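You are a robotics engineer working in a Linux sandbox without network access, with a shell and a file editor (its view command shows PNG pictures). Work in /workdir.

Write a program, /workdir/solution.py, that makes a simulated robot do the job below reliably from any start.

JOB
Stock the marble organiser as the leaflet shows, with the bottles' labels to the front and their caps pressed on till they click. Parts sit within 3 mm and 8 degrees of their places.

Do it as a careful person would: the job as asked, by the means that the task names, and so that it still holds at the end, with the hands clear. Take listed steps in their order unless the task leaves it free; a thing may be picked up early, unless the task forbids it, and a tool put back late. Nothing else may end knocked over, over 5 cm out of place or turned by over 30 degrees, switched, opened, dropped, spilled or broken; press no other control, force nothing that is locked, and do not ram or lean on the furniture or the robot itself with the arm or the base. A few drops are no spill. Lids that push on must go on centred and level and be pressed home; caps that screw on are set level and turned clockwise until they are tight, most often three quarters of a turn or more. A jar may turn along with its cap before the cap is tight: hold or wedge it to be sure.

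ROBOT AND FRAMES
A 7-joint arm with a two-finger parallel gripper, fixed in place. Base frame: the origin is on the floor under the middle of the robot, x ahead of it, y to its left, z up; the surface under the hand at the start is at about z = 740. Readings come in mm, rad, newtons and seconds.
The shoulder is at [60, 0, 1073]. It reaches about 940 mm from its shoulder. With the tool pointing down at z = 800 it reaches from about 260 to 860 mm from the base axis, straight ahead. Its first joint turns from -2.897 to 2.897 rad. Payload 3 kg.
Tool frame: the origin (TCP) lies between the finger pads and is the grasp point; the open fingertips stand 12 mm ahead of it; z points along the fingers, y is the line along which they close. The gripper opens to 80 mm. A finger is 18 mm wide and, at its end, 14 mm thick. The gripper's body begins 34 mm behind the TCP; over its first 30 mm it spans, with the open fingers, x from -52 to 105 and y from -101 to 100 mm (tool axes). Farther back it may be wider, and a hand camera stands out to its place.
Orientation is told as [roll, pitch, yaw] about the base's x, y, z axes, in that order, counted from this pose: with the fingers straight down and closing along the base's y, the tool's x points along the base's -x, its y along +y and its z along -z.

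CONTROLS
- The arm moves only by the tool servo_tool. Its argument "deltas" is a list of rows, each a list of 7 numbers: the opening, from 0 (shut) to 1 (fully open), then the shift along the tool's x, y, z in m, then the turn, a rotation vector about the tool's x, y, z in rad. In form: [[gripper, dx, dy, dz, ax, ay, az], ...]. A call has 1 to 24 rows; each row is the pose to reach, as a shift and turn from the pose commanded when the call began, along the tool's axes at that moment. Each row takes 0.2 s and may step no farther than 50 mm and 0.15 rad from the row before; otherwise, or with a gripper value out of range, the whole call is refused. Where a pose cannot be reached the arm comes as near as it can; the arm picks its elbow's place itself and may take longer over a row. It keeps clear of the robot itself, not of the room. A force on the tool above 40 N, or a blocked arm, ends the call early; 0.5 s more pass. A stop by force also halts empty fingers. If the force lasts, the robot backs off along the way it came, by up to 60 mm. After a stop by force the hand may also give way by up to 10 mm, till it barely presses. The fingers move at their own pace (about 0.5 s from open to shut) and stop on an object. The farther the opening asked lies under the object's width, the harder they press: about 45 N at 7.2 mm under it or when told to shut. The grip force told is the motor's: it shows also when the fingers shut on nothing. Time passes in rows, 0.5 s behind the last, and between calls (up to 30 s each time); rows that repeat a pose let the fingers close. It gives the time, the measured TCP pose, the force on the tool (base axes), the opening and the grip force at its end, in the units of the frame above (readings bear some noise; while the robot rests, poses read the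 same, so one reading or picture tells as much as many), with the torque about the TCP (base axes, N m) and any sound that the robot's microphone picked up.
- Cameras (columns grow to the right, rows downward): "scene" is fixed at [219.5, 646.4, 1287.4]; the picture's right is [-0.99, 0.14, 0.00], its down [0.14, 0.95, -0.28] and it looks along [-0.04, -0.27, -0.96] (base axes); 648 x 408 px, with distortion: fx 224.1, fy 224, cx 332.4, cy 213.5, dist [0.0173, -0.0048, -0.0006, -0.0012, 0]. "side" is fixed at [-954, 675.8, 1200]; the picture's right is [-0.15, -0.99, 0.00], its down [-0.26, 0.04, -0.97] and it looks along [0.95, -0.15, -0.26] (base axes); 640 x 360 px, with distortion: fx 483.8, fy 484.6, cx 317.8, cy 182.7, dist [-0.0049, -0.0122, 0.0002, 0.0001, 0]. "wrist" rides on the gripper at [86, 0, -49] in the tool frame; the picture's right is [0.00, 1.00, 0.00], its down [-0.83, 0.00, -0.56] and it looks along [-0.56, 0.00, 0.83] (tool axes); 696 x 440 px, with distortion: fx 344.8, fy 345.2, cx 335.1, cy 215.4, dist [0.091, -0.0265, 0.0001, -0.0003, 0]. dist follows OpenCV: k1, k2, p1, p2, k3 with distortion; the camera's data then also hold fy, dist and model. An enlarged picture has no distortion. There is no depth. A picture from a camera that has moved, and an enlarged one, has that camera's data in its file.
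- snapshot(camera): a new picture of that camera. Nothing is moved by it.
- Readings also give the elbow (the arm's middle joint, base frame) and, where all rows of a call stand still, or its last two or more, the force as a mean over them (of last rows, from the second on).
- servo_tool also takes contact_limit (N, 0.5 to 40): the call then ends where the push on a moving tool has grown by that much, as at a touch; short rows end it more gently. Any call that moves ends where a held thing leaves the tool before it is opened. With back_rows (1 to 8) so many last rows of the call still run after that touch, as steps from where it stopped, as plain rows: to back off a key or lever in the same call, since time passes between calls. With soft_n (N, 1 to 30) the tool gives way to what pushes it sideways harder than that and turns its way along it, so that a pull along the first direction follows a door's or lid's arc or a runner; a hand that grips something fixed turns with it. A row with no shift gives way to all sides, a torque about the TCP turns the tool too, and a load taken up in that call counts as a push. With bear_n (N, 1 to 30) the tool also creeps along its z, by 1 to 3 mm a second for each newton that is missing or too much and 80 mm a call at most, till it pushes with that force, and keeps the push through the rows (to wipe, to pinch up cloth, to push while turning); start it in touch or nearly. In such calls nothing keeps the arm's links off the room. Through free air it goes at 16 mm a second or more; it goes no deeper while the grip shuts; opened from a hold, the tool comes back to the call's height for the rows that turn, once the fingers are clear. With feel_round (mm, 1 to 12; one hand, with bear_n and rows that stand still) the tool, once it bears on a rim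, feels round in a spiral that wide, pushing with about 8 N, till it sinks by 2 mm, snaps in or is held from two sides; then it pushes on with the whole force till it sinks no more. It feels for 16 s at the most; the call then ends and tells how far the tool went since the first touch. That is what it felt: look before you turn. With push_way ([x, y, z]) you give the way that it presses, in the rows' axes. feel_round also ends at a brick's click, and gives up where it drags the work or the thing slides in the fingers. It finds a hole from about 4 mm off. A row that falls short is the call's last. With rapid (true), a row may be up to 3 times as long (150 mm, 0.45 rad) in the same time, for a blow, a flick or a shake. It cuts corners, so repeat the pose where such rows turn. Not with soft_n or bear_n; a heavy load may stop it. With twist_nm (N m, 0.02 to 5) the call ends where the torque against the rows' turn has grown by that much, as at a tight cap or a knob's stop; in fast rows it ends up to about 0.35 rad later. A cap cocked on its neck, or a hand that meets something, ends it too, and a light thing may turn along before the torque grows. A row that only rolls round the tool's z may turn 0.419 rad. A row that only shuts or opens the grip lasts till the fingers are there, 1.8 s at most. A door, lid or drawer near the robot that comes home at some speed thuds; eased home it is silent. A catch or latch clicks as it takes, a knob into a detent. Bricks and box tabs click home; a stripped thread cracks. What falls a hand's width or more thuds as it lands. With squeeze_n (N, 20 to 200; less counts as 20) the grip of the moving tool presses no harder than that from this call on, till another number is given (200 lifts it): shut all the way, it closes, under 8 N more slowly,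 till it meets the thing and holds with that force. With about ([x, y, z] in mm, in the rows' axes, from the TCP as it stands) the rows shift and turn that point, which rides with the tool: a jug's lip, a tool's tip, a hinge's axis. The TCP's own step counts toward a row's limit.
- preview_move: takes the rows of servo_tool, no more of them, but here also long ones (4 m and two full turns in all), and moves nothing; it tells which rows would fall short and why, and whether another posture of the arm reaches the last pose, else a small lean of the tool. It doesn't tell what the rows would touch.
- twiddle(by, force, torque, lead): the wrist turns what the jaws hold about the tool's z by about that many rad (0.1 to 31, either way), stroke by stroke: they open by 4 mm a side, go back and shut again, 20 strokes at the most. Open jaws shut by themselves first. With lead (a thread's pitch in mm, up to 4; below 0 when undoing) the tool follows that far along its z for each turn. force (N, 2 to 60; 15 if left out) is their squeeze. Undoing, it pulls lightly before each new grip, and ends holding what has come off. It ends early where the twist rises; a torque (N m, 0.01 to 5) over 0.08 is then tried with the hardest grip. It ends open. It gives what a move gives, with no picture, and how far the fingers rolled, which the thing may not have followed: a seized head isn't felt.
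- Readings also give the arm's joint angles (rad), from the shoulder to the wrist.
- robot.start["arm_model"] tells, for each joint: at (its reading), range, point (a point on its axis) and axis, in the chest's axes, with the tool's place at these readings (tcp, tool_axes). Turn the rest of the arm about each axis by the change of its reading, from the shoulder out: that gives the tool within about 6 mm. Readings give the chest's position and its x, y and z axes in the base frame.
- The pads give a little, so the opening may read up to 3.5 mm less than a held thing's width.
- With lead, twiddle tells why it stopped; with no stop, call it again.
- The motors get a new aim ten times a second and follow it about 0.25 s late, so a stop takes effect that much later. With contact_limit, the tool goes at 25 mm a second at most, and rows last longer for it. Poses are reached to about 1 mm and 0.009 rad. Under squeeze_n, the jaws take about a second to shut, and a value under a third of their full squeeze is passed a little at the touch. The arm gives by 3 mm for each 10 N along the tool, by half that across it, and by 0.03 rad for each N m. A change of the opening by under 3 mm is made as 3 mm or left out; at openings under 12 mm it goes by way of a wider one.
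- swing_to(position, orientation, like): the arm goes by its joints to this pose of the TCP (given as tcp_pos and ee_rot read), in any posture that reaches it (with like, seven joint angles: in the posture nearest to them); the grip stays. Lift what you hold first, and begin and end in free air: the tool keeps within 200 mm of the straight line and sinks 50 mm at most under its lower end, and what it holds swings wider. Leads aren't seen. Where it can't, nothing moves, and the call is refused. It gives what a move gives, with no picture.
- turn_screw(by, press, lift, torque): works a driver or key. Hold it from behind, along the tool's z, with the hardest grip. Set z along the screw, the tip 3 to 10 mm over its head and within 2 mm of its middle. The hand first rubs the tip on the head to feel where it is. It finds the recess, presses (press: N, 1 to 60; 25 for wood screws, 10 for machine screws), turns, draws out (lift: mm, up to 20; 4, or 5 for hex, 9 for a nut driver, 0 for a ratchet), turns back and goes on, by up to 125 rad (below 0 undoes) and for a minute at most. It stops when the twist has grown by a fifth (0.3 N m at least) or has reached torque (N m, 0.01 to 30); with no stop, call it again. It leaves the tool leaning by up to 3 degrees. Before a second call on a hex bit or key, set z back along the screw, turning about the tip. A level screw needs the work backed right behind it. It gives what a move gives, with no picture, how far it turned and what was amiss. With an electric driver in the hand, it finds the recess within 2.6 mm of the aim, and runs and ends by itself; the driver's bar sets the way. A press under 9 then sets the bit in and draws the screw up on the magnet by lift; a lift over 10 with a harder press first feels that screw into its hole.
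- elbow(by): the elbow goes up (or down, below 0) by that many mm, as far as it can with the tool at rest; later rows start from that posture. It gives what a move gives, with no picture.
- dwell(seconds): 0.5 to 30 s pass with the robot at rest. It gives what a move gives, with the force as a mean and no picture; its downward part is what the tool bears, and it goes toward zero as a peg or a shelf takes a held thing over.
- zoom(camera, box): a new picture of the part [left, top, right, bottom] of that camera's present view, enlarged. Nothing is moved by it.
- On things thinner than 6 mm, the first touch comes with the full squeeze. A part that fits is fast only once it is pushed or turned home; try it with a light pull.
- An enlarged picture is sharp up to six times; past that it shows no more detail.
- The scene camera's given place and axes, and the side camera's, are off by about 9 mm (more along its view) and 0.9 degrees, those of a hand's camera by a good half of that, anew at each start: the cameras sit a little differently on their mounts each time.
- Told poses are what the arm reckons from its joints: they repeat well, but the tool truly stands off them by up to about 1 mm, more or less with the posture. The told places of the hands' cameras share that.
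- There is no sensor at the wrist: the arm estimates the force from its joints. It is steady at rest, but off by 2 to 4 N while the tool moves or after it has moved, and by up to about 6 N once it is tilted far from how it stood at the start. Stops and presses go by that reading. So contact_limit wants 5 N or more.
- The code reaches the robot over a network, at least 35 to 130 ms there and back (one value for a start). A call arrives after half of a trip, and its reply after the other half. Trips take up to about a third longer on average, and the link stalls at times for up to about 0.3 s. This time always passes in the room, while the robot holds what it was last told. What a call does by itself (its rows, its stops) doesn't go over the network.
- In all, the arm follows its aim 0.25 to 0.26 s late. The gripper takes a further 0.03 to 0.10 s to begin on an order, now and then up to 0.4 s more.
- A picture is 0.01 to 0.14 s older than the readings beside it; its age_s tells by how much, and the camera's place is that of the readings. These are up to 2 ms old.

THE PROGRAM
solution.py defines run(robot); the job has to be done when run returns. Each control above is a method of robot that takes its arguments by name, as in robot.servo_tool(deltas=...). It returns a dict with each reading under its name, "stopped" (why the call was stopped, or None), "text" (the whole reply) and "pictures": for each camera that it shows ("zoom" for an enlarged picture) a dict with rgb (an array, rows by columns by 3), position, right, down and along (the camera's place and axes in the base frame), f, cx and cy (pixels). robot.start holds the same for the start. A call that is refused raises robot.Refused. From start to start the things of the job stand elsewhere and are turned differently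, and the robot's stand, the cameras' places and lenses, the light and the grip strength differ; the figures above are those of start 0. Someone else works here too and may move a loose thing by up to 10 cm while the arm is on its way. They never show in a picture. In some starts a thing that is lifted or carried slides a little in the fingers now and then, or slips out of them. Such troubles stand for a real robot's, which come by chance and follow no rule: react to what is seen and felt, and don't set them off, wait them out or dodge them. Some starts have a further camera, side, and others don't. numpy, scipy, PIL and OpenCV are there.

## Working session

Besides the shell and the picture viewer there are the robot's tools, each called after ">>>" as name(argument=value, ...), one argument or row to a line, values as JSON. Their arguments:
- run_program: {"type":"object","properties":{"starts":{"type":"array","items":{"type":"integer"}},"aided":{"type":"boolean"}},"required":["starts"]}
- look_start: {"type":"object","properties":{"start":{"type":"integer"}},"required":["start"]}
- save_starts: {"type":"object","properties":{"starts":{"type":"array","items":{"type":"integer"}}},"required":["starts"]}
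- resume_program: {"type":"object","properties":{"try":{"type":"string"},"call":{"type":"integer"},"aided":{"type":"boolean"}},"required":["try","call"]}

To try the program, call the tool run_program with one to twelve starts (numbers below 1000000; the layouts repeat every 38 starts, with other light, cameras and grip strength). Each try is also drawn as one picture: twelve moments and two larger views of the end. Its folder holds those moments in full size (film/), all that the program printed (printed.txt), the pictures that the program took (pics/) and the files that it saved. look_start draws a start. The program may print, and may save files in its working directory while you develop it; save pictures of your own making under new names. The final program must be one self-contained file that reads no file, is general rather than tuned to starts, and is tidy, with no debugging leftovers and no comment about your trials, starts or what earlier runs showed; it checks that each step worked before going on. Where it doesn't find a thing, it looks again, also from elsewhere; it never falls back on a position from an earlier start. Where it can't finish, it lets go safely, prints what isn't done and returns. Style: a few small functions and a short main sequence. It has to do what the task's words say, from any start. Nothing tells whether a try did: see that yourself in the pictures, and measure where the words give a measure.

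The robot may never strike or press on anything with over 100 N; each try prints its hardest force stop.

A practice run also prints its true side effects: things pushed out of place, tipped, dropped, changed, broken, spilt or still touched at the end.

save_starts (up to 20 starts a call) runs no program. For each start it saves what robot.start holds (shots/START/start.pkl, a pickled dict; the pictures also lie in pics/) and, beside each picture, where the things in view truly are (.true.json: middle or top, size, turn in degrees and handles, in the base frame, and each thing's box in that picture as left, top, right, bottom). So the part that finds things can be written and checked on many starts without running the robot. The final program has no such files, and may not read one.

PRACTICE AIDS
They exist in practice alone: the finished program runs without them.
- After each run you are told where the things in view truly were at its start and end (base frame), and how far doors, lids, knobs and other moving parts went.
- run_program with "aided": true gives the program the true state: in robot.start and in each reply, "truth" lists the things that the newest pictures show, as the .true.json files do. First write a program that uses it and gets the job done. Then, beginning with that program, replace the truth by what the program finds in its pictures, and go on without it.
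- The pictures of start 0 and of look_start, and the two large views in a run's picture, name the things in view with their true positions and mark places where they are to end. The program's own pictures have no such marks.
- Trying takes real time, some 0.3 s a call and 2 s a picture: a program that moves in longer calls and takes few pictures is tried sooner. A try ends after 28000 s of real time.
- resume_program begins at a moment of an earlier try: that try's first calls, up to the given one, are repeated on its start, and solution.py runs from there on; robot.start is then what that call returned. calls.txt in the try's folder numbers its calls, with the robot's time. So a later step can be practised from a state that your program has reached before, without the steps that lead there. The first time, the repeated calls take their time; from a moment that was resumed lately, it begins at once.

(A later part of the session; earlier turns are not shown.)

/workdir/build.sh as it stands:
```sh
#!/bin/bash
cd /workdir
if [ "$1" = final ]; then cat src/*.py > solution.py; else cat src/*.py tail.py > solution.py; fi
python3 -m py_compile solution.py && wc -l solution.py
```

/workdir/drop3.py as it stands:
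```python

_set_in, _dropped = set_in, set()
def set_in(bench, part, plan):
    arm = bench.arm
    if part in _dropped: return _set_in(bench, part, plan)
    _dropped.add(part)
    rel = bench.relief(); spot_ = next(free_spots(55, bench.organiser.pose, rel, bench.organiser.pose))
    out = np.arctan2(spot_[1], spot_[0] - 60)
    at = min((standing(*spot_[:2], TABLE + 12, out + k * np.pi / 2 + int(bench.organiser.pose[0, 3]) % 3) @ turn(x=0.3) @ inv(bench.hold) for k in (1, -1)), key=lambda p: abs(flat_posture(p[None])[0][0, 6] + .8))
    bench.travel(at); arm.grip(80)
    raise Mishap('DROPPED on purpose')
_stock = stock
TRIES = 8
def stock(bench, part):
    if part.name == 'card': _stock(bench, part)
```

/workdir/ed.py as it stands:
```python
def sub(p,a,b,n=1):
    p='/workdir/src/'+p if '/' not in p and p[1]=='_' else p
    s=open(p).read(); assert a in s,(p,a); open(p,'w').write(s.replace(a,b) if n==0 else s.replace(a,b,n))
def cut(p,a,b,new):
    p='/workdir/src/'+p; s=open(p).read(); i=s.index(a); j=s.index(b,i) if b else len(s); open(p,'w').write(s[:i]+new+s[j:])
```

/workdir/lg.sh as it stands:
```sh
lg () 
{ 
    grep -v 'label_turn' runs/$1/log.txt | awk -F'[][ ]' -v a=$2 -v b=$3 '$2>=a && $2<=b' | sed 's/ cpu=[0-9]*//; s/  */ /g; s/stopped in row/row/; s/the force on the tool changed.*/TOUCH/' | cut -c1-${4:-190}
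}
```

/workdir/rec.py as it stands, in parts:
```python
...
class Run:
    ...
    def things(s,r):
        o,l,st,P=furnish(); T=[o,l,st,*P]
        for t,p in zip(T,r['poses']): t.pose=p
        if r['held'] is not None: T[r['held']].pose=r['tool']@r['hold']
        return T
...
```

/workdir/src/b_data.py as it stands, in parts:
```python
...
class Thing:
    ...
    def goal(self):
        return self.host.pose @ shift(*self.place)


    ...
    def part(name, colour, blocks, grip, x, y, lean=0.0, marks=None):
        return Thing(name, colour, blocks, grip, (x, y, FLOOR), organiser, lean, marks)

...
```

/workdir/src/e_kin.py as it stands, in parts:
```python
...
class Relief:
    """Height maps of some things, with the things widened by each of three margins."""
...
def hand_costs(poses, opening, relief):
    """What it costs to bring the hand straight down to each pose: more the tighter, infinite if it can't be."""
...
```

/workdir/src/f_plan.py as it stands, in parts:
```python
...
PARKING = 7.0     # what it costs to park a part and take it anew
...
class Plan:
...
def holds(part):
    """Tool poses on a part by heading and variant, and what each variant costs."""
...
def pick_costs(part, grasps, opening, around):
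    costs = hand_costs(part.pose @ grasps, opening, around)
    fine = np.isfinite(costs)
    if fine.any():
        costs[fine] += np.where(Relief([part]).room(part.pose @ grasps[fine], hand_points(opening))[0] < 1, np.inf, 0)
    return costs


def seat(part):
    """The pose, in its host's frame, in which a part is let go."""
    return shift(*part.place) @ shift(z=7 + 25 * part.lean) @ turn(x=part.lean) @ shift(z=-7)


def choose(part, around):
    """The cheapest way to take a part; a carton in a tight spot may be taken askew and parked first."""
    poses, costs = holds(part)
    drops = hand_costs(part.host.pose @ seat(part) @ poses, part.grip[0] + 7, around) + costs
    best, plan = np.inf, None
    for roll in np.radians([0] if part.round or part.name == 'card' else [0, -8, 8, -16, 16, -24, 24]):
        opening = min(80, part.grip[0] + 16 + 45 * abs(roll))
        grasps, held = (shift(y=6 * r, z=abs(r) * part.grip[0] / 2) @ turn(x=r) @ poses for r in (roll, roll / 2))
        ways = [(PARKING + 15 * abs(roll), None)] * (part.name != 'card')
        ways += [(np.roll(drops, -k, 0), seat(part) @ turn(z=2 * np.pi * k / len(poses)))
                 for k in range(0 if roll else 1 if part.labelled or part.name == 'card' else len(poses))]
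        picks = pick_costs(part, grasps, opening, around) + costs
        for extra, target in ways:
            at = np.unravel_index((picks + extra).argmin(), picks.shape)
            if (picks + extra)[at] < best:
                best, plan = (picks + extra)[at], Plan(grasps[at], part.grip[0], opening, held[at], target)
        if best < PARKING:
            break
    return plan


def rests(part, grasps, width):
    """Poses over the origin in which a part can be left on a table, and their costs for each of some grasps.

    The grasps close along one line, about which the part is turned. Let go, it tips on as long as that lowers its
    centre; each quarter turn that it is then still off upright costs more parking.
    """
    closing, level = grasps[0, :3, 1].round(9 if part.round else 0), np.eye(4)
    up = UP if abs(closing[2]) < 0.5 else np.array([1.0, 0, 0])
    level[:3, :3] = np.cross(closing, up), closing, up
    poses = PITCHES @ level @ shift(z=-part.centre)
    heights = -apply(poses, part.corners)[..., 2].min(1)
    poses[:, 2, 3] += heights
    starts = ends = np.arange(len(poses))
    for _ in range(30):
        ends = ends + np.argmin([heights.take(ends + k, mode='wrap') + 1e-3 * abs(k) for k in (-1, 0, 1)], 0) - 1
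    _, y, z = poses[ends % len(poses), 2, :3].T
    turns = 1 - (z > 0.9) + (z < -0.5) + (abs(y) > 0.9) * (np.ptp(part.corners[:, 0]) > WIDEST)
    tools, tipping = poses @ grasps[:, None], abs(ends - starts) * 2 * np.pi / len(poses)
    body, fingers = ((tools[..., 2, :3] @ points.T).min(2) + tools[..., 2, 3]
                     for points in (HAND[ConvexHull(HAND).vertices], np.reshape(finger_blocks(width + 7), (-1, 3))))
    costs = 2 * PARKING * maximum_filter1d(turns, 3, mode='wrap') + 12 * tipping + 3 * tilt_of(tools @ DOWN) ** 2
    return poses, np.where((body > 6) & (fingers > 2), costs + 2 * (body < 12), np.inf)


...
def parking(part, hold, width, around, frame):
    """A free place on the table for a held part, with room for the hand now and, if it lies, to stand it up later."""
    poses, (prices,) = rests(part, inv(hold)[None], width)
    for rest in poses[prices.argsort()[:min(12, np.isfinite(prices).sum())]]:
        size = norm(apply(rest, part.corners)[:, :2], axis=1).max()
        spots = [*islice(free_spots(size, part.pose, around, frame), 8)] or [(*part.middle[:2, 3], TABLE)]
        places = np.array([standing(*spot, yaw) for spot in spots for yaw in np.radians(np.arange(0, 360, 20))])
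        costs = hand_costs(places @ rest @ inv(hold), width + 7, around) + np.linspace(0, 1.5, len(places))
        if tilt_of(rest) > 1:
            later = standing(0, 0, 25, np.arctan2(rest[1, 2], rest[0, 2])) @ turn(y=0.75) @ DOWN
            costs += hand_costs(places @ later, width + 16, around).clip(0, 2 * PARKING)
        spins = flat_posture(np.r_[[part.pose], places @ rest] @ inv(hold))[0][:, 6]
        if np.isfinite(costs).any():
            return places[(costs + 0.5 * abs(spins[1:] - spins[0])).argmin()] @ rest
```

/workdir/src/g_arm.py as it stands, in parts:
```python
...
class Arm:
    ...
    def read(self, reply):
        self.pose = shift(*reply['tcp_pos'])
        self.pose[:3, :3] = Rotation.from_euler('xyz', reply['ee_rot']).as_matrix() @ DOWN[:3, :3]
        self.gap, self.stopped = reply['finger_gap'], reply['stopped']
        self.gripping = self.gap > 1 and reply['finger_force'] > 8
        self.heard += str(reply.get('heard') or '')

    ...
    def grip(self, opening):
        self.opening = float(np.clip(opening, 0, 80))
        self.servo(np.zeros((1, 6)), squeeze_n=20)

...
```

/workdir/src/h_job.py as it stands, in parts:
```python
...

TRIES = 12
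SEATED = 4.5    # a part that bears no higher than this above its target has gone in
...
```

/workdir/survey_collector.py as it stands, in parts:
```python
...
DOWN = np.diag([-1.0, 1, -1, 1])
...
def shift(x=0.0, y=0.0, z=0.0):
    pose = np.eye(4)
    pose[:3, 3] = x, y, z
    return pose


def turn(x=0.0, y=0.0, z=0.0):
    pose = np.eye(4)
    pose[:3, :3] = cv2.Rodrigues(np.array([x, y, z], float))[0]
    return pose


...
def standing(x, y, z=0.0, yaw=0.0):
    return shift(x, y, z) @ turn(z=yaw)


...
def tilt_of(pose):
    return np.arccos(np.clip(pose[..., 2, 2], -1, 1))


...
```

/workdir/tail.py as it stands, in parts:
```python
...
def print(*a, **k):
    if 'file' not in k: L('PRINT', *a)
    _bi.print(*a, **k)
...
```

>>> run_program(
  starts=[12,14,5,19,26],
  aided=true,
)

```text
start 12: the program ran to its end; ended at 626 s after 270 calls; force stops 0; side effects: none; picture: runs/026_start12/film.png
truly, at the start (base frame, mm): small shampoo bottle middle [285.0, 568.0, 774.0], turned -34.0 degrees; small conditioner bottle middle [244.0, 497.0, 774.0], turned -116.0 degrees; small bath gel bottle middle [152.0, 615.0, 774.0], turned -48.0 degrees; small lotion bottle middle [249.0, 614.0, 774.0], turned 22.0 degrees; dental kit carton middle [50.0, 630.0, 757.0], turned -118.0 degrees; comb carton middle [201.0, 727.0, 760.0], turned -111.0 degrees; shower cap carton middle [329.0, 243.0, 766.0], turned -48.0 degrees; sewing kit carton middle [714.0, 211.0, 762.0], turned -129.0 degrees; smoked glass middle [718.0, 87.0, 779.0], turned -3.0 degrees; smoked glass middle [579.0, 112.0, 779.0], turned 151.0 degrees; cotton pad jar middle [596.0, 449.0, 762.0], turned 67.0 degrees; bamboo lid middle [806.0, 133.0, 752.0], turned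 -88.0 degrees; bath salts jar middle [706.0, 319.0, 767.0], turned 64.0 degrees; cork stopper middle [615.0, -10.0, 750.0], turned -59.0 degrees; welcome card middle [774.0, 32.0, 772.0], turned 45.0 degrees; black bottle cap middle [88.0, 509.0, 748.0], turned -22.0 degrees
truly, at the end (base frame, mm): small shampoo bottle middle [285.0, 568.0, 774.0], turned -34.0 degrees; small conditioner bottle middle [244.0, 497.0, 774.0], turned -116.0 degrees; small bath gel bottle middle [152.0, 615.0, 774.0], turned -48.0 degrees; small lotion bottle middle [249.0, 614.0, 774.0], turned 22.0 degrees; dental kit carton middle [50.0, 630.0, 757.0], turned -118.0 degrees; comb carton middle [201.0, 727.0, 760.0], turned -111.0 degrees; shower cap carton middle [329.0, 243.0, 766.0], turned -48.0 degrees; sewing kit carton middle [714.0, 211.0, 762.0], turned -129.0 degrees; smoked glass middle [718.0, 87.0, 779.0], turned -3.0 degrees; smoked glass middle [579.0, 112.0, 779.0], turned 151.0 degrees; cotton pad jar middle [596.0, 449.0, 762.0], turned 67.0 degrees; bamboo lid middle [806.0, 133.0, 752.0], turned -88.0 degrees; bath salts jar middle [706.0, 319.0, 767.0], turned 64.0 degrees; cork stopper middle [615.0, -10.0, 750.0], turned -59.0 degrees; welcome card middle [747.0, -124.0, 768.0], turned 110.0 degrees; black bottle cap middle [88.0, 509.0, 748.0], turned -22.0 degrees
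card: DROPPED on purpose
solution.py:1508: UserWarning: Gimbal lock detected. Setting third angle to zero since it is not possible to uniquely determine all angles.
  out = show(r, *a, **k)
card: stopped while lifting (stopped in row 5: the held thing left the tool; the commanded pose is now the measured one)
Not done: shampoo bottle, conditioner bottle, bath gel bottle, lotion bottle, cap, cap, cap, cap, glass, glass, dental kit, comb, shower cap, sewing kit, card, cotton pad jar, bath salts jar, bamboo lid, cork
calls 270 sim 626.0 cpu 133

start 14: the program ran to its end; ended at 372 s after 161 calls; force stops 0; side effects: none; picture: runs/026_start14/film.png
truly, at the start (base frame, mm): small shampoo bottle middle [387.0, -224.0, 774.0], turned -111.0 degrees; small conditioner bottle middle [478.0, -318.0, 774.0], turned 111.0 degrees; small bath gel bottle middle [530.0, -78.0, 774.0], turned -141.0 degrees; small lotion bottle middle [470.0, -151.0, 774.0], turned -41.0 degrees; dental kit carton middle [685.0, -135.0, 757.0], turned 124.0 degrees; comb carton middle [598.0, -241.0, 760.0], turned 76.0 degrees; shower cap carton middle [-23.0, -550.0, 766.0], turned -43.0 degrees; sewing kit carton middle [92.0, -781.0, 762.0], turned -148.0 degrees; smoked glass middle [363.0, -810.0, 779.0], turned 116.0 degrees; smoked glass middle [64.0, -714.0, 779.0], turned -112.0 degrees; cotton pad jar middle [-129.0, -726.0, 762.0], turned 54.0 degrees; bamboo lid middle [-149.0, -617.0, 752.0], turned -12.0 degrees; bath salts jar middle [202.0, -692.0, 767.0], turned 127.0 degrees; cork stopper middle [49.0, -403.0, 750.0], turned 162.0 degrees; welcome card middle [-39.0, -704.0, 772.0], turned -45.0 degrees; black bottle cap middle [588.0,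 -65.0, 748.0], turned -159.0 degrees
truly, at the end (base frame, mm): small shampoo bottle middle [387.0, -224.0, 774.0], turned -111.0 degrees; small conditioner bottle middle [478.0, -318.0, 774.0], turned 111.0 degrees; small bath gel bottle middle [530.0, -78.0, 774.0], turned -141.0 degrees; small lotion bottle middle [470.0, -151.0, 774.0], turned -41.0 degrees; dental kit carton middle [685.0, -135.0, 757.0], turned 124.0 degrees; comb carton middle [598.0, -241.0, 760.0], turned 76.0 degrees; shower cap carton middle [-23.0, -550.0, 766.0], turned -43.0 degrees; sewing kit carton middle [92.0, -781.0, 762.0], turned -148.0 degrees; smoked glass middle [363.0, -810.0, 779.0], turned 116.0 degrees; smoked glass middle [64.0, -714.0, 779.0], turned -112.0 degrees; cotton pad jar middle [-129.0, -726.0, 762.0], turned 54.0 degrees; bamboo lid middle [-149.0, -617.0, 752.0], turned -12.0 degrees; bath salts jar middle [202.0, -692.0, 767.0], turned 127.0 degrees; cork stopper middle [49.0, -403.0, 750.0], turned 162.0 degrees; welcome card middle [202.0, -482.0, 774.0], turned -135.0 degrees; black bottle cap middle [588.0, -65.0, 748.0], turned -159.0 degrees
card: DROPPED on purpose
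Not done: shampoo bottle, conditioner bottle, bath gel bottle, lotion bottle, cap, cap, cap, cap, glass, glass, dental kit, comb, shower cap, sewing kit, cotton pad jar, bath salts jar, bamboo lid, cork
calls 161 sim 371.5 cpu 77

start 5: the program ran to its end; ended at 570 s after 251 calls; force stops 0; side effects: none; picture: runs/026_start5/film.png
truly, at the start (base frame, mm): small shampoo bottle middle [226.0, 566.0, 774.0], turned -10.0 degrees; small conditioner bottle middle [322.0, 578.0, 774.0], turned -126.0 degrees; small bath gel bottle middle [124.0, 714.0, 774.0], turned -35.0 degrees; small lotion bottle middle [143.0, 600.0, 774.0], turned 11.0 degrees; dental kit carton middle [251.0, 694.0, 757.0], turned 146.0 degrees; comb carton middle [396.0, 740.0, 760.0], turned 89.0 degrees; shower cap carton middle [523.0, 134.0, 766.0], turned 155.0 degrees; sewing kit carton middle [667.0, 383.0, 762.0], turned -147.0 degrees; smoked glass middle [750.0, 276.0, 779.0], turned -31.0 degrees; smoked glass middle [890.0, 245.0, 779.0], turned -126.0 degrees; cotton pad jar middle [702.0, 134.0, 762.0], turned -46.0 degrees; bamboo lid middle [614.0, 63.0, 752.0], turned -62.0 degrees; bath salts jar middle [665.0, -6.0, 767.0], turned 75.0 degrees; cork stopper middle [570.0, 189.0, 750.0], turned -49.0 degrees; welcome card middle [739.0, 67.0, 772.0], turned 45.0 degrees; black bottle cap middle [83.0, 505.0, 748.0], turned -78.0 degrees
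truly, at the end (base frame, mm): small shampoo bottle middle [226.0, 566.0, 774.0], turned -10.0 degrees; small conditioner bottle middle [322.0, 578.0, 774.0], turned -126.0 degrees; small bath gel bottle middle [124.0, 714.0, 774.0], turned -35.0 degrees; small lotion bottle middle [143.0, 600.0, 774.0], turned 11.0 degrees; dental kit carton middle [251.0, 694.0, 757.0], turned 146.0 degrees; comb carton middle [396.0, 740.0, 760.0], turned 89.0 degrees; shower cap carton middle [523.0, 134.0, 766.0], turned 155.0 degrees; sewing kit carton middle [667.0, 383.0, 762.0], turned -147.0 degrees; smoked glass middle [750.0, 276.0, 779.0], turned -31.0 degrees; smoked glass middle [890.0, 245.0, 779.0], turned -126.0 degrees; cotton pad jar middle [702.0, 134.0, 762.0], turned -46.0 degrees; bamboo lid middle [614.0, 63.0, 752.0], turned -62.0 degrees; bath salts jar middle [665.0, -6.0, 767.0], turned 75.0 degrees; cork stopper middle [570.0, 189.0, 750.0], turned -49.0 degrees; welcome card middle [518.0, 309.0, 774.0], turned 135.0 degrees; black bottle cap middle [83.0, 505.0, 748.0], turned -78.0 degrees
card: DROPPED on purpose
solution.py:1508: UserWarning: Gimbal lock detected. Setting third angle to zero since it is not possible to uniquely determine all angles.
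  out = show(r, *a, **k)
Not done: shampoo bottle, conditioner bottle, bath gel bottle, lotion bottle, cap, cap, cap, cap, glass, glass, dental kit, comb, shower cap, sewing kit, cotton pad jar, bath salts jar, bamboo lid, cork
calls 251 sim 569.8 cpu 117

start 19: the program ran to its end; ended at 341 s after 151 calls; force stops 0; side effects: none; picture: runs/026_start19/film.png
truly, at the start (base frame, mm): small shampoo bottle middle [416.0, 274.0, 774.0], turned -83.0 degrees; small conditioner bottle middle [517.0, 217.0, 774.0], turned -147.0 degrees; small bath gel bottle middle [404.0, 360.0, 774.0], turned -92.0 degrees; small lotion bottle middle [492.0, 389.0, 774.0], turned -68.0 degrees; dental kit carton middle [670.0, 324.0, 757.0], turned -102.0 degrees; comb carton middle [613.0, 150.0, 760.0], turned -90.0 degrees; shower cap carton middle [412.0, -210.0, 766.0], turned 171.0 degrees; sewing kit carton middle [738.0, -290.0, 762.0], turned -148.0 degrees; smoked glass middle [499.0, -261.0, 779.0], turned 166.0 degrees; smoked glass middle [357.0, -392.0, 779.0], turned 89.0 degrees; cotton pad jar middle [664.0, -196.0, 762.0], turned 168.0 degrees; bamboo lid middle [492.0, -523.0, 752.0], turned 107.0 degrees; bath salts jar middle [633.0, -109.0, 767.0], turned -156.0 degrees; cork stopper middle [333.0, -186.0, 750.0], turned -165.0 degrees; welcome card middle [470.0, -425.0, 772.0], turned 0.0 degrees; black bottle cap middle [311.0, 352.0, 748.0], turned -110.0 degrees
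truly, at the end (base frame, mm): small shampoo bottle middle [416.0, 274.0, 774.0], turned -83.0 degrees; small conditioner bottle middle [517.0, 217.0, 774.0], turned -147.0 degrees; small bath gel bottle middle [404.0, 360.0, 774.0], turned -92.0 degrees; small lotion bottle middle [492.0, 389.0, 774.0], turned -68.0 degrees; dental kit carton middle [670.0, 324.0, 757.0], turned -102.0 degrees; comb carton middle [613.0, 150.0, 760.0], turned -90.0 degrees; shower cap carton middle [412.0, -210.0, 766.0], turned 171.0 degrees; sewing kit carton middle [738.0, -290.0, 762.0], turned -148.0 degrees; smoked glass middle [499.0, -261.0, 779.0], turned 166.0 degrees; smoked glass middle [357.0, -392.0, 779.0], turned 89.0 degrees; cotton pad jar middle [664.0, -196.0, 762.0], turned 168.0 degrees; bamboo lid middle [492.0, -523.0, 752.0], turned 107.0 degrees; bath salts jar middle [633.0, -109.0, 767.0], turned -156.0 degrees; cork stopper middle [333.0, -186.0, 750.0], turned -165.0 degrees; welcome card middle [484.0, -98.0, 774.0], turned -90.0 degrees; black bottle cap middle [311.0, 352.0, 748.0], turned -110.0 degrees
card: DROPPED on purpose
solution.py:1508: UserWarning: Gimbal lock detected. Setting third angle to zero since it is not possible to uniquely determine all angles.
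  out = show(r, *a, **k)
Not done: shampoo bottle, conditioner bottle, bath gel bottle, lotion bottle, cap, cap, cap, cap, glass, glass, dental kit, comb, shower cap, sewing kit, cotton pad jar, bath salts jar, bamboo lid, cork
calls 151 sim 341.3 cpu 79

start 26: the program ran to its end; ended at 569 s after 262 calls; force stops 0; side effects: none; picture: runs/026_start26/film.png
truly, at the start (base frame, mm): small shampoo bottle middle [123.0, 615.0, 774.0], turned 15.0 degrees; small conditioner bottle middle [228.0, 634.0, 774.0], turned -98.0 degrees; small bath gel bottle middle [0.0, 730.0, 774.0], turned -72.0 degrees; small lotion bottle middle [110.0, 683.0, 774.0], turned 27.0 degrees; dental kit carton middle [142.0, 812.0, 757.0], turned -21.0 degrees; comb carton middle [460.0, 575.0, 760.0], turned 151.0 degrees; shower cap carton middle [575.0, 137.0, 766.0], turned 109.0 degrees; sewing kit carton middle [311.0, 289.0, 762.0], turned 173.0 degrees; smoked glass middle [805.0, 198.0, 779.0], turned 116.0 degrees; smoked glass middle [483.0, 211.0, 779.0], turned 132.0 degrees; cotton pad jar middle [529.0, 75.0, 762.0], turned -54.0 degrees; bamboo lid middle [764.0, 95.0, 752.0], turned -113.0 degrees; bath salts jar middle [789.0, 480.0, 767.0], turned -5.0 degrees; cork stopper middle [577.0, 284.0, 750.0], turned 50.0 degrees; welcome card middle [668.0, 138.0, 772.0], turned 45.0 degrees; black bottle cap middle [-21.0, 655.0, 748.0], turned -21.0 degrees
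truly, at the end (base frame, mm): small shampoo bottle middle [123.0, 615.0, 774.0], turned 15.0 degrees; small conditioner bottle middle [228.0, 634.0, 774.0], turned -98.0 degrees; small bath gel bottle middle [0.0, 730.0, 774.0], turned -72.0 degrees; small lotion bottle middle [110.0, 683.0, 774.0], turned 27.0 degrees; dental kit carton middle [142.0, 812.0, 757.0], turned -21.0 degrees; comb carton middle [460.0, 575.0, 760.0], turned 151.0 degrees; shower cap carton middle [575.0, 137.0, 766.0], turned 109.0 degrees; sewing kit carton middle [311.0, 289.0, 762.0], turned 173.0 degrees; smoked glass middle [805.0, 198.0, 779.0], turned 116.0 degrees; smoked glass middle [483.0, 211.0, 779.0], turned 132.0 degrees; cotton pad jar middle [529.0, 75.0, 762.0], turned -54.0 degrees; bath salts jar middle [789.0, 480.0, 767.0], turned -5.0 degrees; cork stopper middle [577.0, 284.0, 750.0], turned 50.0 degrees; welcome card middle [651.0, -6.0, 741.0], turned -90.0 degrees; black bottle cap middle [-21.0, 655.0, 748.0], turned -21.0 degrees; black bottle cap middle [47.0, 532.0, 748.0], turned -64.0 degrees
card: DROPPED on purpose
solution.py:1508: UserWarning: Gimbal lock detected. Setting third angle to zero since it is not possible to uniquely determine all angles.
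  out = show(r, *a, **k)
card: stopped on the way (stopped in row 4: the held thing left the tool; the commanded pose is now the measured one)
Not done: shampoo bottle, conditioner bottle, bath gel bottle, lotion bottle, cap, cap, cap, cap, glass, glass, dental kit, comb, shower cap, sewing kit, card, cotton pad jar, bath salts jar, bamboo lid, cork
calls 262 sim 568.5 cpu 122
```

```bash
cd /workdir && cat > ev3.sh <<'E'
for d in "$@"; do echo == $d; grep -E "PRINT|find ->|tumble ->|parking ->|strays ->|sink ->" runs/$d/log.txt | sed 's/ t=[0-9]* cpu=[0-9]*//; s/  */ /g; s/grasp .*width/w/; s/rv\[[^]]*\]//; s/; the commanded.*//; s/\(sink -> -*[0-9]*\.[0-9]\).*/\1/' | cut -c1-120; done | grep -v 'Not done'
E
bash ev3.sh 026_start12 026_start5 026_start26
```

```text
== 026_start12
[46] PRINT card: DROPPED on purpose
[64] find -> card mid [417.9 660.5 741.5] tilt 90 low 0 TRUE off [-0.1 -0.5 0.5] tilt 90
[64] tumble -> tool tilt 0 w 64 open 80
[71] parking -> [427.9 622.1 741.5]  tilt 84 tool tilt 6
[75] sink -> -0.7
[94] find -> card mid [406.2 640.7 741.5] tilt 90 low 0 TRUE off [ 0.2 -0.3 0.5] tilt 90
[94] tumble -> tool tilt 0 w 56 open 72
[101] parking -> [ 747.2 -139.3 743.2]  tilt 90 tool tilt 3
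[108] sink -> -1.0
[127] find -> card mid [ 756.8 -113.5 741.5] tilt 90 low 0 TRUE off [0.8 0.5 0.5] tilt 90
[127] tumble -> tool tilt 48 w 64 open 80
[134] parking -> [ 746.2 -123.7 740. ]  tilt 0 tool tilt 42
[141] sink -> 0.6
[160] find -> card mid [ 745.7 -123.7 767.9] tilt 0 low 0 TRUE off [ 0.7 0.3 -0.1] tilt 0
[167] PRINT card: stopped while lifting (stopped in row 5: the held thing left the tool
[186] find -> card mid [ 772.7 -135.8 741.5] tilt 90 low 0 TRUE off [0.7 0.2 0.5] tilt 90
[186] tumble -> tool tilt 0 w 64 open 80
[193] parking -> [ 742.9 -137.1 741.5]  tilt 84 tool tilt 6
[197] sink -> -0.9
[216] find -> card mid [ 757.3 -113. 741.5] tilt 90 low 0 TRUE off [0.3 0. 0.5] tilt 90
[216] tumble -> tool tilt 0 w 56 open 72
[223] parking -> [ 747.2 -139.3 744.8]  tilt 90 tool tilt 6
[227] sink -> -0.5
[246] find -> card mid [ 756.2 -113.2 741.5] tilt 90 low 0 TRUE off [ 0.2 -0.2 0.5] tilt 90
[246] tumble -> tool tilt 48 w 64 open 80
[253] parking -> [ 746.2 -123.7 740. ]  tilt 0 tool tilt 42
[260] sink -> 0.3
[270] PRINT calls 270 sim 626.0 cpu 133
== 026_start5
[47] PRINT card: DROPPED on purpose
[65] find -> card mid [ -3.2 690.1 741.5] tilt 90 low 0 TRUE off [-0.2 0.1 0.5] tilt 90
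[65] tumble -> tool tilt 0 w 56 open 72
[72] parking -> [ 23.5 650.5 743.2]  tilt 90 tool tilt 3
[76] sink -> -0.8
[95] find -> card mid [ -1.5 664.8 741.5] tilt 90 low 0 TRUE off [-0.5 -0.2 0.5] tilt 90
[95] tumble -> tool tilt 0 w 56 open 72
[102] parking -> [ 34.1 618.7 744.8]  tilt 90 tool tilt 6
[106] sink -> -1.1
[125] find -> card mid [ 8.9 632.9 741.5] tilt 90 low 0 TRUE off [-0.1 -0.1 0.5] tilt 90
[125] tumble -> tool tilt 48 w 64 open 80
[132] parking -> [ 20.6 622. 740. ]  tilt 0 tool tilt 42
[139] sink -> 0.8
[159] find -> card mid [ -1.1 640.3 741.5] tilt 90 low 0 TRUE off [-0.1 0.3 0.5] tilt 90
[159] tumble -> tool tilt 0 w 64 open 80
[166] parking -> [ 31.2 614.8 741.5]  tilt 84 tool tilt 6
[170] sink -> -0.8
[189] find -> card mid [ 9.5 632.6 741.5] tilt 90 low 0 TRUE off [-0.5 -0.4 0.5] tilt 90
[189] tumble -> tool tilt 48 w 64 open 80
[196] parking -> [ 20.6 622. 740. ]  tilt 0 tool tilt 42
[203] sink -> 0.7
[223] find -> card mid [ 20.1 622. 767.9] tilt 0 low 0 TRUE off [-0.9 -0. -0.1] tilt 0
[238] sink -> 0.3
[251] PRINT calls 251 sim 569.8 cpu 117
== 026_start26
[44] PRINT card: DROPPED on purpose
[62] find -> card mid [724.1 327.6 741.5] tilt 90 low 0 TRUE off [0.1 0.6 0.5] tilt 90
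[62] tumble -> tool tilt 0 w 56 open 72
[69] parking -> [641.2 19.5 743.2]  tilt 90 tool tilt 3
[75] sink -> -1.1
[94] find -> card mid [650.4 -6.2 741.5] tilt 90 low 0 TRUE off [ 0.4 -0.2 0.5] tilt 90
[94] tumble -> tool tilt 30 w 64 open 80
[101] parking -> [703.5 279.8 740. ]  tilt 0 tool tilt 60
[108] sink -> -0.4
[127] find -> card mid [717.9 256. 741.5] tilt 90 low 0 TRUE off [-0.1 0. 0.5] tilt 90
[127] tumble -> tool tilt 0 w 64 open 80
[134] parking -> [650.3 393.1 741.5]  tilt 87 tool tilt 3
[138] sink -> -0.9
[157] find -> card mid [671.7 375.7 741.5] tilt 90 low 0 TRUE off [-0.3 -0.3 0.5] tilt 90
[157] tumble -> tool tilt 30 w 64 open 80
[164] parking -> [714.1 311.6 740. ]  tilt 0 tool tilt 60
[167] PRINT card: stopped on the way (stopped in row 4: the held thing left the tool
[186] find -> card mid [713.6 314.3 767.9] tilt 0 low 0 TRUE off [-0.4 0.3 -0.1] tilt 1
[198] sink -> 0.1
[213] tumble -> tool tilt 2 w 64 open 80
[220] parking -> [671.6 375.2 740. ]  tilt 0 tool tilt 6
[223] sink -> 19.0
[242] find -> card mid [692.3 392.4 741.5] tilt 90 low 0 TRUE off [0.3 0.4 0.5] tilt 90
[242] tumble -> tool tilt 0 w 64 open 80
[249] parking -> [623.1 -6.6 741.5]  tilt 84 tool tilt 6
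[253] sink -> -0.7
[262] PRINT calls 262 sim 568.5 cpu 122
```

```bash
cd /workdir && . ./lg.sh; lg 026_start26 186 224 175 | grep -v -E "swing|servo|snapshot|resid"
```

```text
[186 t=415] any_way_up -> card n=8 s=0.84 mid [713.6 314.3 767.7] tilt 1 low -0 TRUE off [-0.4 0.3 -0.3] tilt 1
[186 t=415] find -> card mid [713.6 314.3 767.9] tilt 0 low 0 TRUE off [-0.4 0.3 -0.1] tilt 1
[186 t=415] choose -> staged=False grasp [ 0. 0. 46.] rpy[0. 0. 0.] open 19 target [98. 4. 6.] rv[0. 0. 0.]
[186 t=415] TAKE card
[189 t=429] align#19 card n=1 s=0.92 d=[ 0.2 -0.3 -0. ] rv[-0. -0. -0.1] -> [713.8 314. 740. ] rv[ 0. 0. 30.4]
[191 t=433] align#20 card n=2 s=0.78 d=[-0.1 -0. -0. ] rv[ 0. 0. -0.] -> [713.7 313.9 740. ] rv[ 0. 0. 30.4]
[193 t=436] SET_IN card
[195 t=440] TRUE in hand welcome card off [-0.4 -0.1 -0.5] tilt 0 yaw -45.0 exp [446.8 379.4 790.4] rv[ 0.1 -0. -44.7]
[195 t=440] align#21 organiser n=1 s=0.84 d=[ 0.1 0.4 -0.1] rv[0. 0. 0.] -> [374.9 445.8 739.9] rv[ 0. 0. -44.9]
[195 t=440] SINK
[198 t=446] sink -> 0.19641209653786973
[200 t=449] IN_PLACE card
[205 t=455] SITS card
[205 t=455] align#22 card n=2 s=0.15 d=[-1.1 0.6 0.3] rv[-0.5 -0.3 -0.7] -> [446.4 380.5 746.3] rv[ -0.6 -0.1 -45.3]
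[205 t=455] align#23 card n=2 s=0.92 d=[ 0.4 -0.9 -0.7] rv[ 7.2 -0.3 -0.6] -> [447.2 378.4 745.4] rv[ 6.8 -3.1 -45.1]
[205 t=455] sits -> False
[205 t=455] in_place -> False
[205 t=455] SEARCH card
[213 t=469] align#24 card n=4 s=0.51 d=[ 1.4 -3.2 0.7] rv[ 1.8 -0.6 -0.4] -> [445.5 376. 746.7] rv[ 1.4 -1.2 -45.5]
[213 t=469] align#25 card n=4 s=0.63 d=[0.1 1. 0.8] rv[1. 0.3 0.2] -> [447.9 378.9 746.3] rv[ 7.9 -3.3 -44.9]
[213 t=469] tumble -> tool tilt 2 grasp [-0. -0.3 37.8] rpy[ 0. 6. 90.] width 64 open 80
[213 t=469] TAKE card
[216 t=478] align#26 card n=1 s=0.75 d=[-0.1 -0.2 -0. ] rv[ 0. 0. -0.] -> [447.8 378.7 746.2] rv[ 7.9 -3.3 -44.9]
[218 t=481] align#27 card n=2 s=0.69 d=[-0. 0. -0.] rv[-0. -0. 0.] -> [447.8 378.7 746.2] rv[ 7.9 -3.3 -44.9]
[220 t=485] PARK
[220 t=485] parking -> [671.6 375.2 740. ] rv[ 0. 0. -50.] tilt 0 tool tilt 6
[221 t=488] SINK
[223 t=490] sink -> 19.02971942959573
```

```bash
cd /workdir && . ./lg.sh; lg 026_start26 217 225 175 | grep -E "servo"; lg 026_start26 196 200 175 | grep -E "servo|resid"; for f in runs/0{1[5-9],2}*/log.txt; do grep -B3 "sits -> False" $f | grep -E "align" | tail -9 | sed "s|^|$f |" | cut -c1-150; done | grep -v " cap " | awk '{print $1,$6}' | sort | uniq -c | sort -rn | head -20; grep -l "SITS card" runs/*/log.txt | wc -l
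```

```text
[217 t=481] servo 13 {'contact_limit': 7} [443.9 375. 784. ] [ 0. -2.3 45.1] F [ 1.3 -0.5 1.4] gap 80.1 0.2 
[219 t=483] servo 1 {'squeeze_n': 20} [443.8 374.9 784. ] [ 0. -2.4 45. ] F [ 1.4 -0.5 2.9] gap 64.0 17.9 
[220 t=485] servo 6 [443.9 374.6 843.3] [ 0. -2.3 45.1] F [-0.1 -1.3 0.5] gap 63.4 16.3 
[221 t=488] servo 13 [671.6 375.5 823.1] [-0.1 5.9 40. ] F [ 1.1 -2. 1.4] gap 63.4 16.4 
[222 t=489] servo 2 [671.8 375.2 808.2] [-0.2 5.9 40. ] F [ 0.9 -2. 2.6] gap 63.4 15.8 
[223 t=490] servo 4 {'contact_limit': 7} [672.6 375.7 797.2] [-0.1 5.5 39.9] F [ 1. -1.4 8.5] gap 63.4 16.5 
[224 t=492] servo 1 {'squeeze_n': 20} [672.6 375.7 797.2] [-0.1 5.5 39.9] F [ 0.6 -1.2 1.9] gap 71.5 0.0 
[225 t=494] servo 6 [670.7 375.2 853.3] [-0.2 6. 40. ] F [-1.5 -1.3 0.1] gap 71.5 0.0 
[196 t=441] servo 2 [447.3 379.7 822.2] [ 0.1 0. -44.6] F [ 1.6 -1.1 2. ] gap 3.1 18.2 
[196 t=441] resid [-0.03 0.52 0.7 ]
[197 t=443] servo 4 {'contact_limit': 7} [447.1 378.6 806.7] [ 0.1 0. -44.6] F [ 1.7 -1.4 1.8] gap 3.1 17.8 
[197 t=443] resid [-0.26 -0.05 0.2 ]
[198 t=446] servo 13 {'contact_limit': 6} [447.8 379. 791.7] [ 0.1 0. -44.6] F [ 0.3 -0.4 2.2] gap 3.1 18.4 STOP row 13: TOUCH
[198 t=446] resid [0.44 0.35 0. ]
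[199 t=447] servo 1 {'squeeze_n': 20} [447.8 379. 791.6] [ 0.1 0. -45.1] F [ 0.1 -0.8 1.6] gap 10.9 0.0 
[200 t=449] servo 6 [447.3 378.5 852.1] [ 0.1 0. -45.1] F [ 0.5 -0.8 -1.7] gap 10.9 0.1 
      4 runs/018_start12/log.txt sewing
      2 runs/026_start26/log.txt card
      2 runs/024_start28/log.txt bath
      2 runs/018_start18/log.txt cork
      2 runs/018_start17/log.txt bath
38
```

```bash
cd /workdir && python3 - <<'E'
from ed import *
cut('f_plan.py','def choose','def rests','''def skews(part, poses):
    """Rolls of the hand against a part, with the tool's poses on it before and after the fingers shut.

    A carton in a tight spot may be taken askew; a card that leans in its slot is righted by the fingers.
    """
    if part.name == 'card':
        roll = -np.arctan2(*part.pose[2, 1:3])
        yield roll, shift(y=part.grip[1] * roll) @ turn(x=roll) @ poses, poses
        return
    for roll in np.radians([0] if part.round else [0, -8, 8, -16, 16, -24, 24]):
        yield roll, *(shift(y=6 * r, z=abs(r) * part.grip[0] / 2) @ turn(x=r) @ poses for r in (roll, roll / 2))


def choose(part, around):
    """The cheapest way to take an upright part to its place, or to park it if it has to be taken anew."""
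    poses, costs = holds(part)
    drops = hand_costs(part.host.pose @ seat(part) @ poses, part.grip[0] + 7, around) + costs
    best, plan, card = np.inf, None, part.name == 'card'
    seats = [(np.roll(drops, -k, 0), seat(part) @ turn(z=2 * np.pi * k / len(poses)))
             for k in range(1 if part.labelled or card else len(poses))]
    for roll, grasps, held in skews(part, poses):
        opening = min(80, part.grip[0] + 16 + 45 * abs(roll))
        picks = pick_costs(part, grasps, opening, around) + costs
        for extra, target in seats if card else [(PARKING + 15 * abs(roll), None)] + ([] if roll else seats):
            at = np.unravel_index((picks + extra).argmin(), picks.shape)
            if (picks + extra)[at] < best:
                best, plan = (picks + extra)[at], Plan(grasps[at], part.grip[0], opening, held[at], target)
        if best < PARKING:
            break
    return plan


''')
sub('f_plan.py',"later = standing(0, 0, 25, np.arctan2(rest[1, 2], rest[0, 2])) @ turn(y=0.75) @ DOWN","later = standing(0, 0, 17, np.arctan2(rest[1, 2], rest[0, 2])) @ shift(10) @ turn(y=0.84) @ DOWN")
sub('h_job.py','TRIES = 12','TRIES = 20')
sub('drop3.py','TRIES = 8\n','')
E
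cat > t47.py <<'E'
from rec import *
import dev
exec(''.join(open(f).read() for f in sorted(glob.glob('src/*.py')) if f[4] in 'fgh'),dev.__dict__); from dev import *
R=Run('runs/026_start26'); r=[r for r in R.rec if r['call']==216][0]
T=R.things(r); card=T[3+14]
for j in (8,9): T[3+j].pose=T[3+j].goal
for s in (1,-1,0):
  card.pose=card.goal@turn(x=s*.15)
  p=choose(card,Relief([t for t in T if t is not card])); print(p and (np.degrees(tilt_of(card.pose@p.grasp@DOWN)),p.grasp[:3,3],p.opening))
E
python3 t47.py; grep -B4 "sits -> False" runs/024_start28/log.txt runs/018_start17/log.txt| grep -E "align|sits" | cut -c1-190
```

```text
(np.float64(8.537736462515939e-07), array([ 0.  ,  0.87, 51.42]), np.float64(25.75))
None
(np.float64(0.0), array([ 0.,  0., 46.]), np.float64(19.0))
runs/024_start28/log.txt-[95 t=182 cpu=24]  align#21 bath gel bottle n=2 s=0.86 d=[-1.1  0.7  0. ] rv[ 0.   0.  -0.4] -> [ 351.4 -429.6  746. ] rv[  -0.    -0.  -109.6]
runs/024_start28/log.txt-[95 t=182 cpu=24]  align#22 bath gel bottle n=2 s=0.85 d=[-0.   0.1 -0.1] rv[0.1 0.  0. ] -> [ 351.5 -429.6  745.9] rv[   0.1   -0.  -109.6]
runs/024_start28/log.txt:[95 t=182 cpu=24]   sits -> False
runs/018_start17/log.txt-[223 t=394 cpu=39]  align#46 bath gel bottle n=2 s=0.86 d=[0.4 0.6 0. ] rv[ 0.   0.  -4.4] -> [466.1 457.2 746. ] rv[  0.    0.  -39.6]
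runs/018_start17/log.txt-[223 t=394 cpu=39]  align#47 bath gel bottle n=2 s=0.87 d=[-0.1  0.1 -0.4] rv[ 0.   0.1 -0. ] -> [466.1 457.4 745.6] rv[  0.    0.1 -39.6]
runs/018_start17/log.txt:[223 t=394 cpu=39]   sits -> False
```

```bash
cd /workdir && ./build.sh
```

```text
1560 solution.py
```

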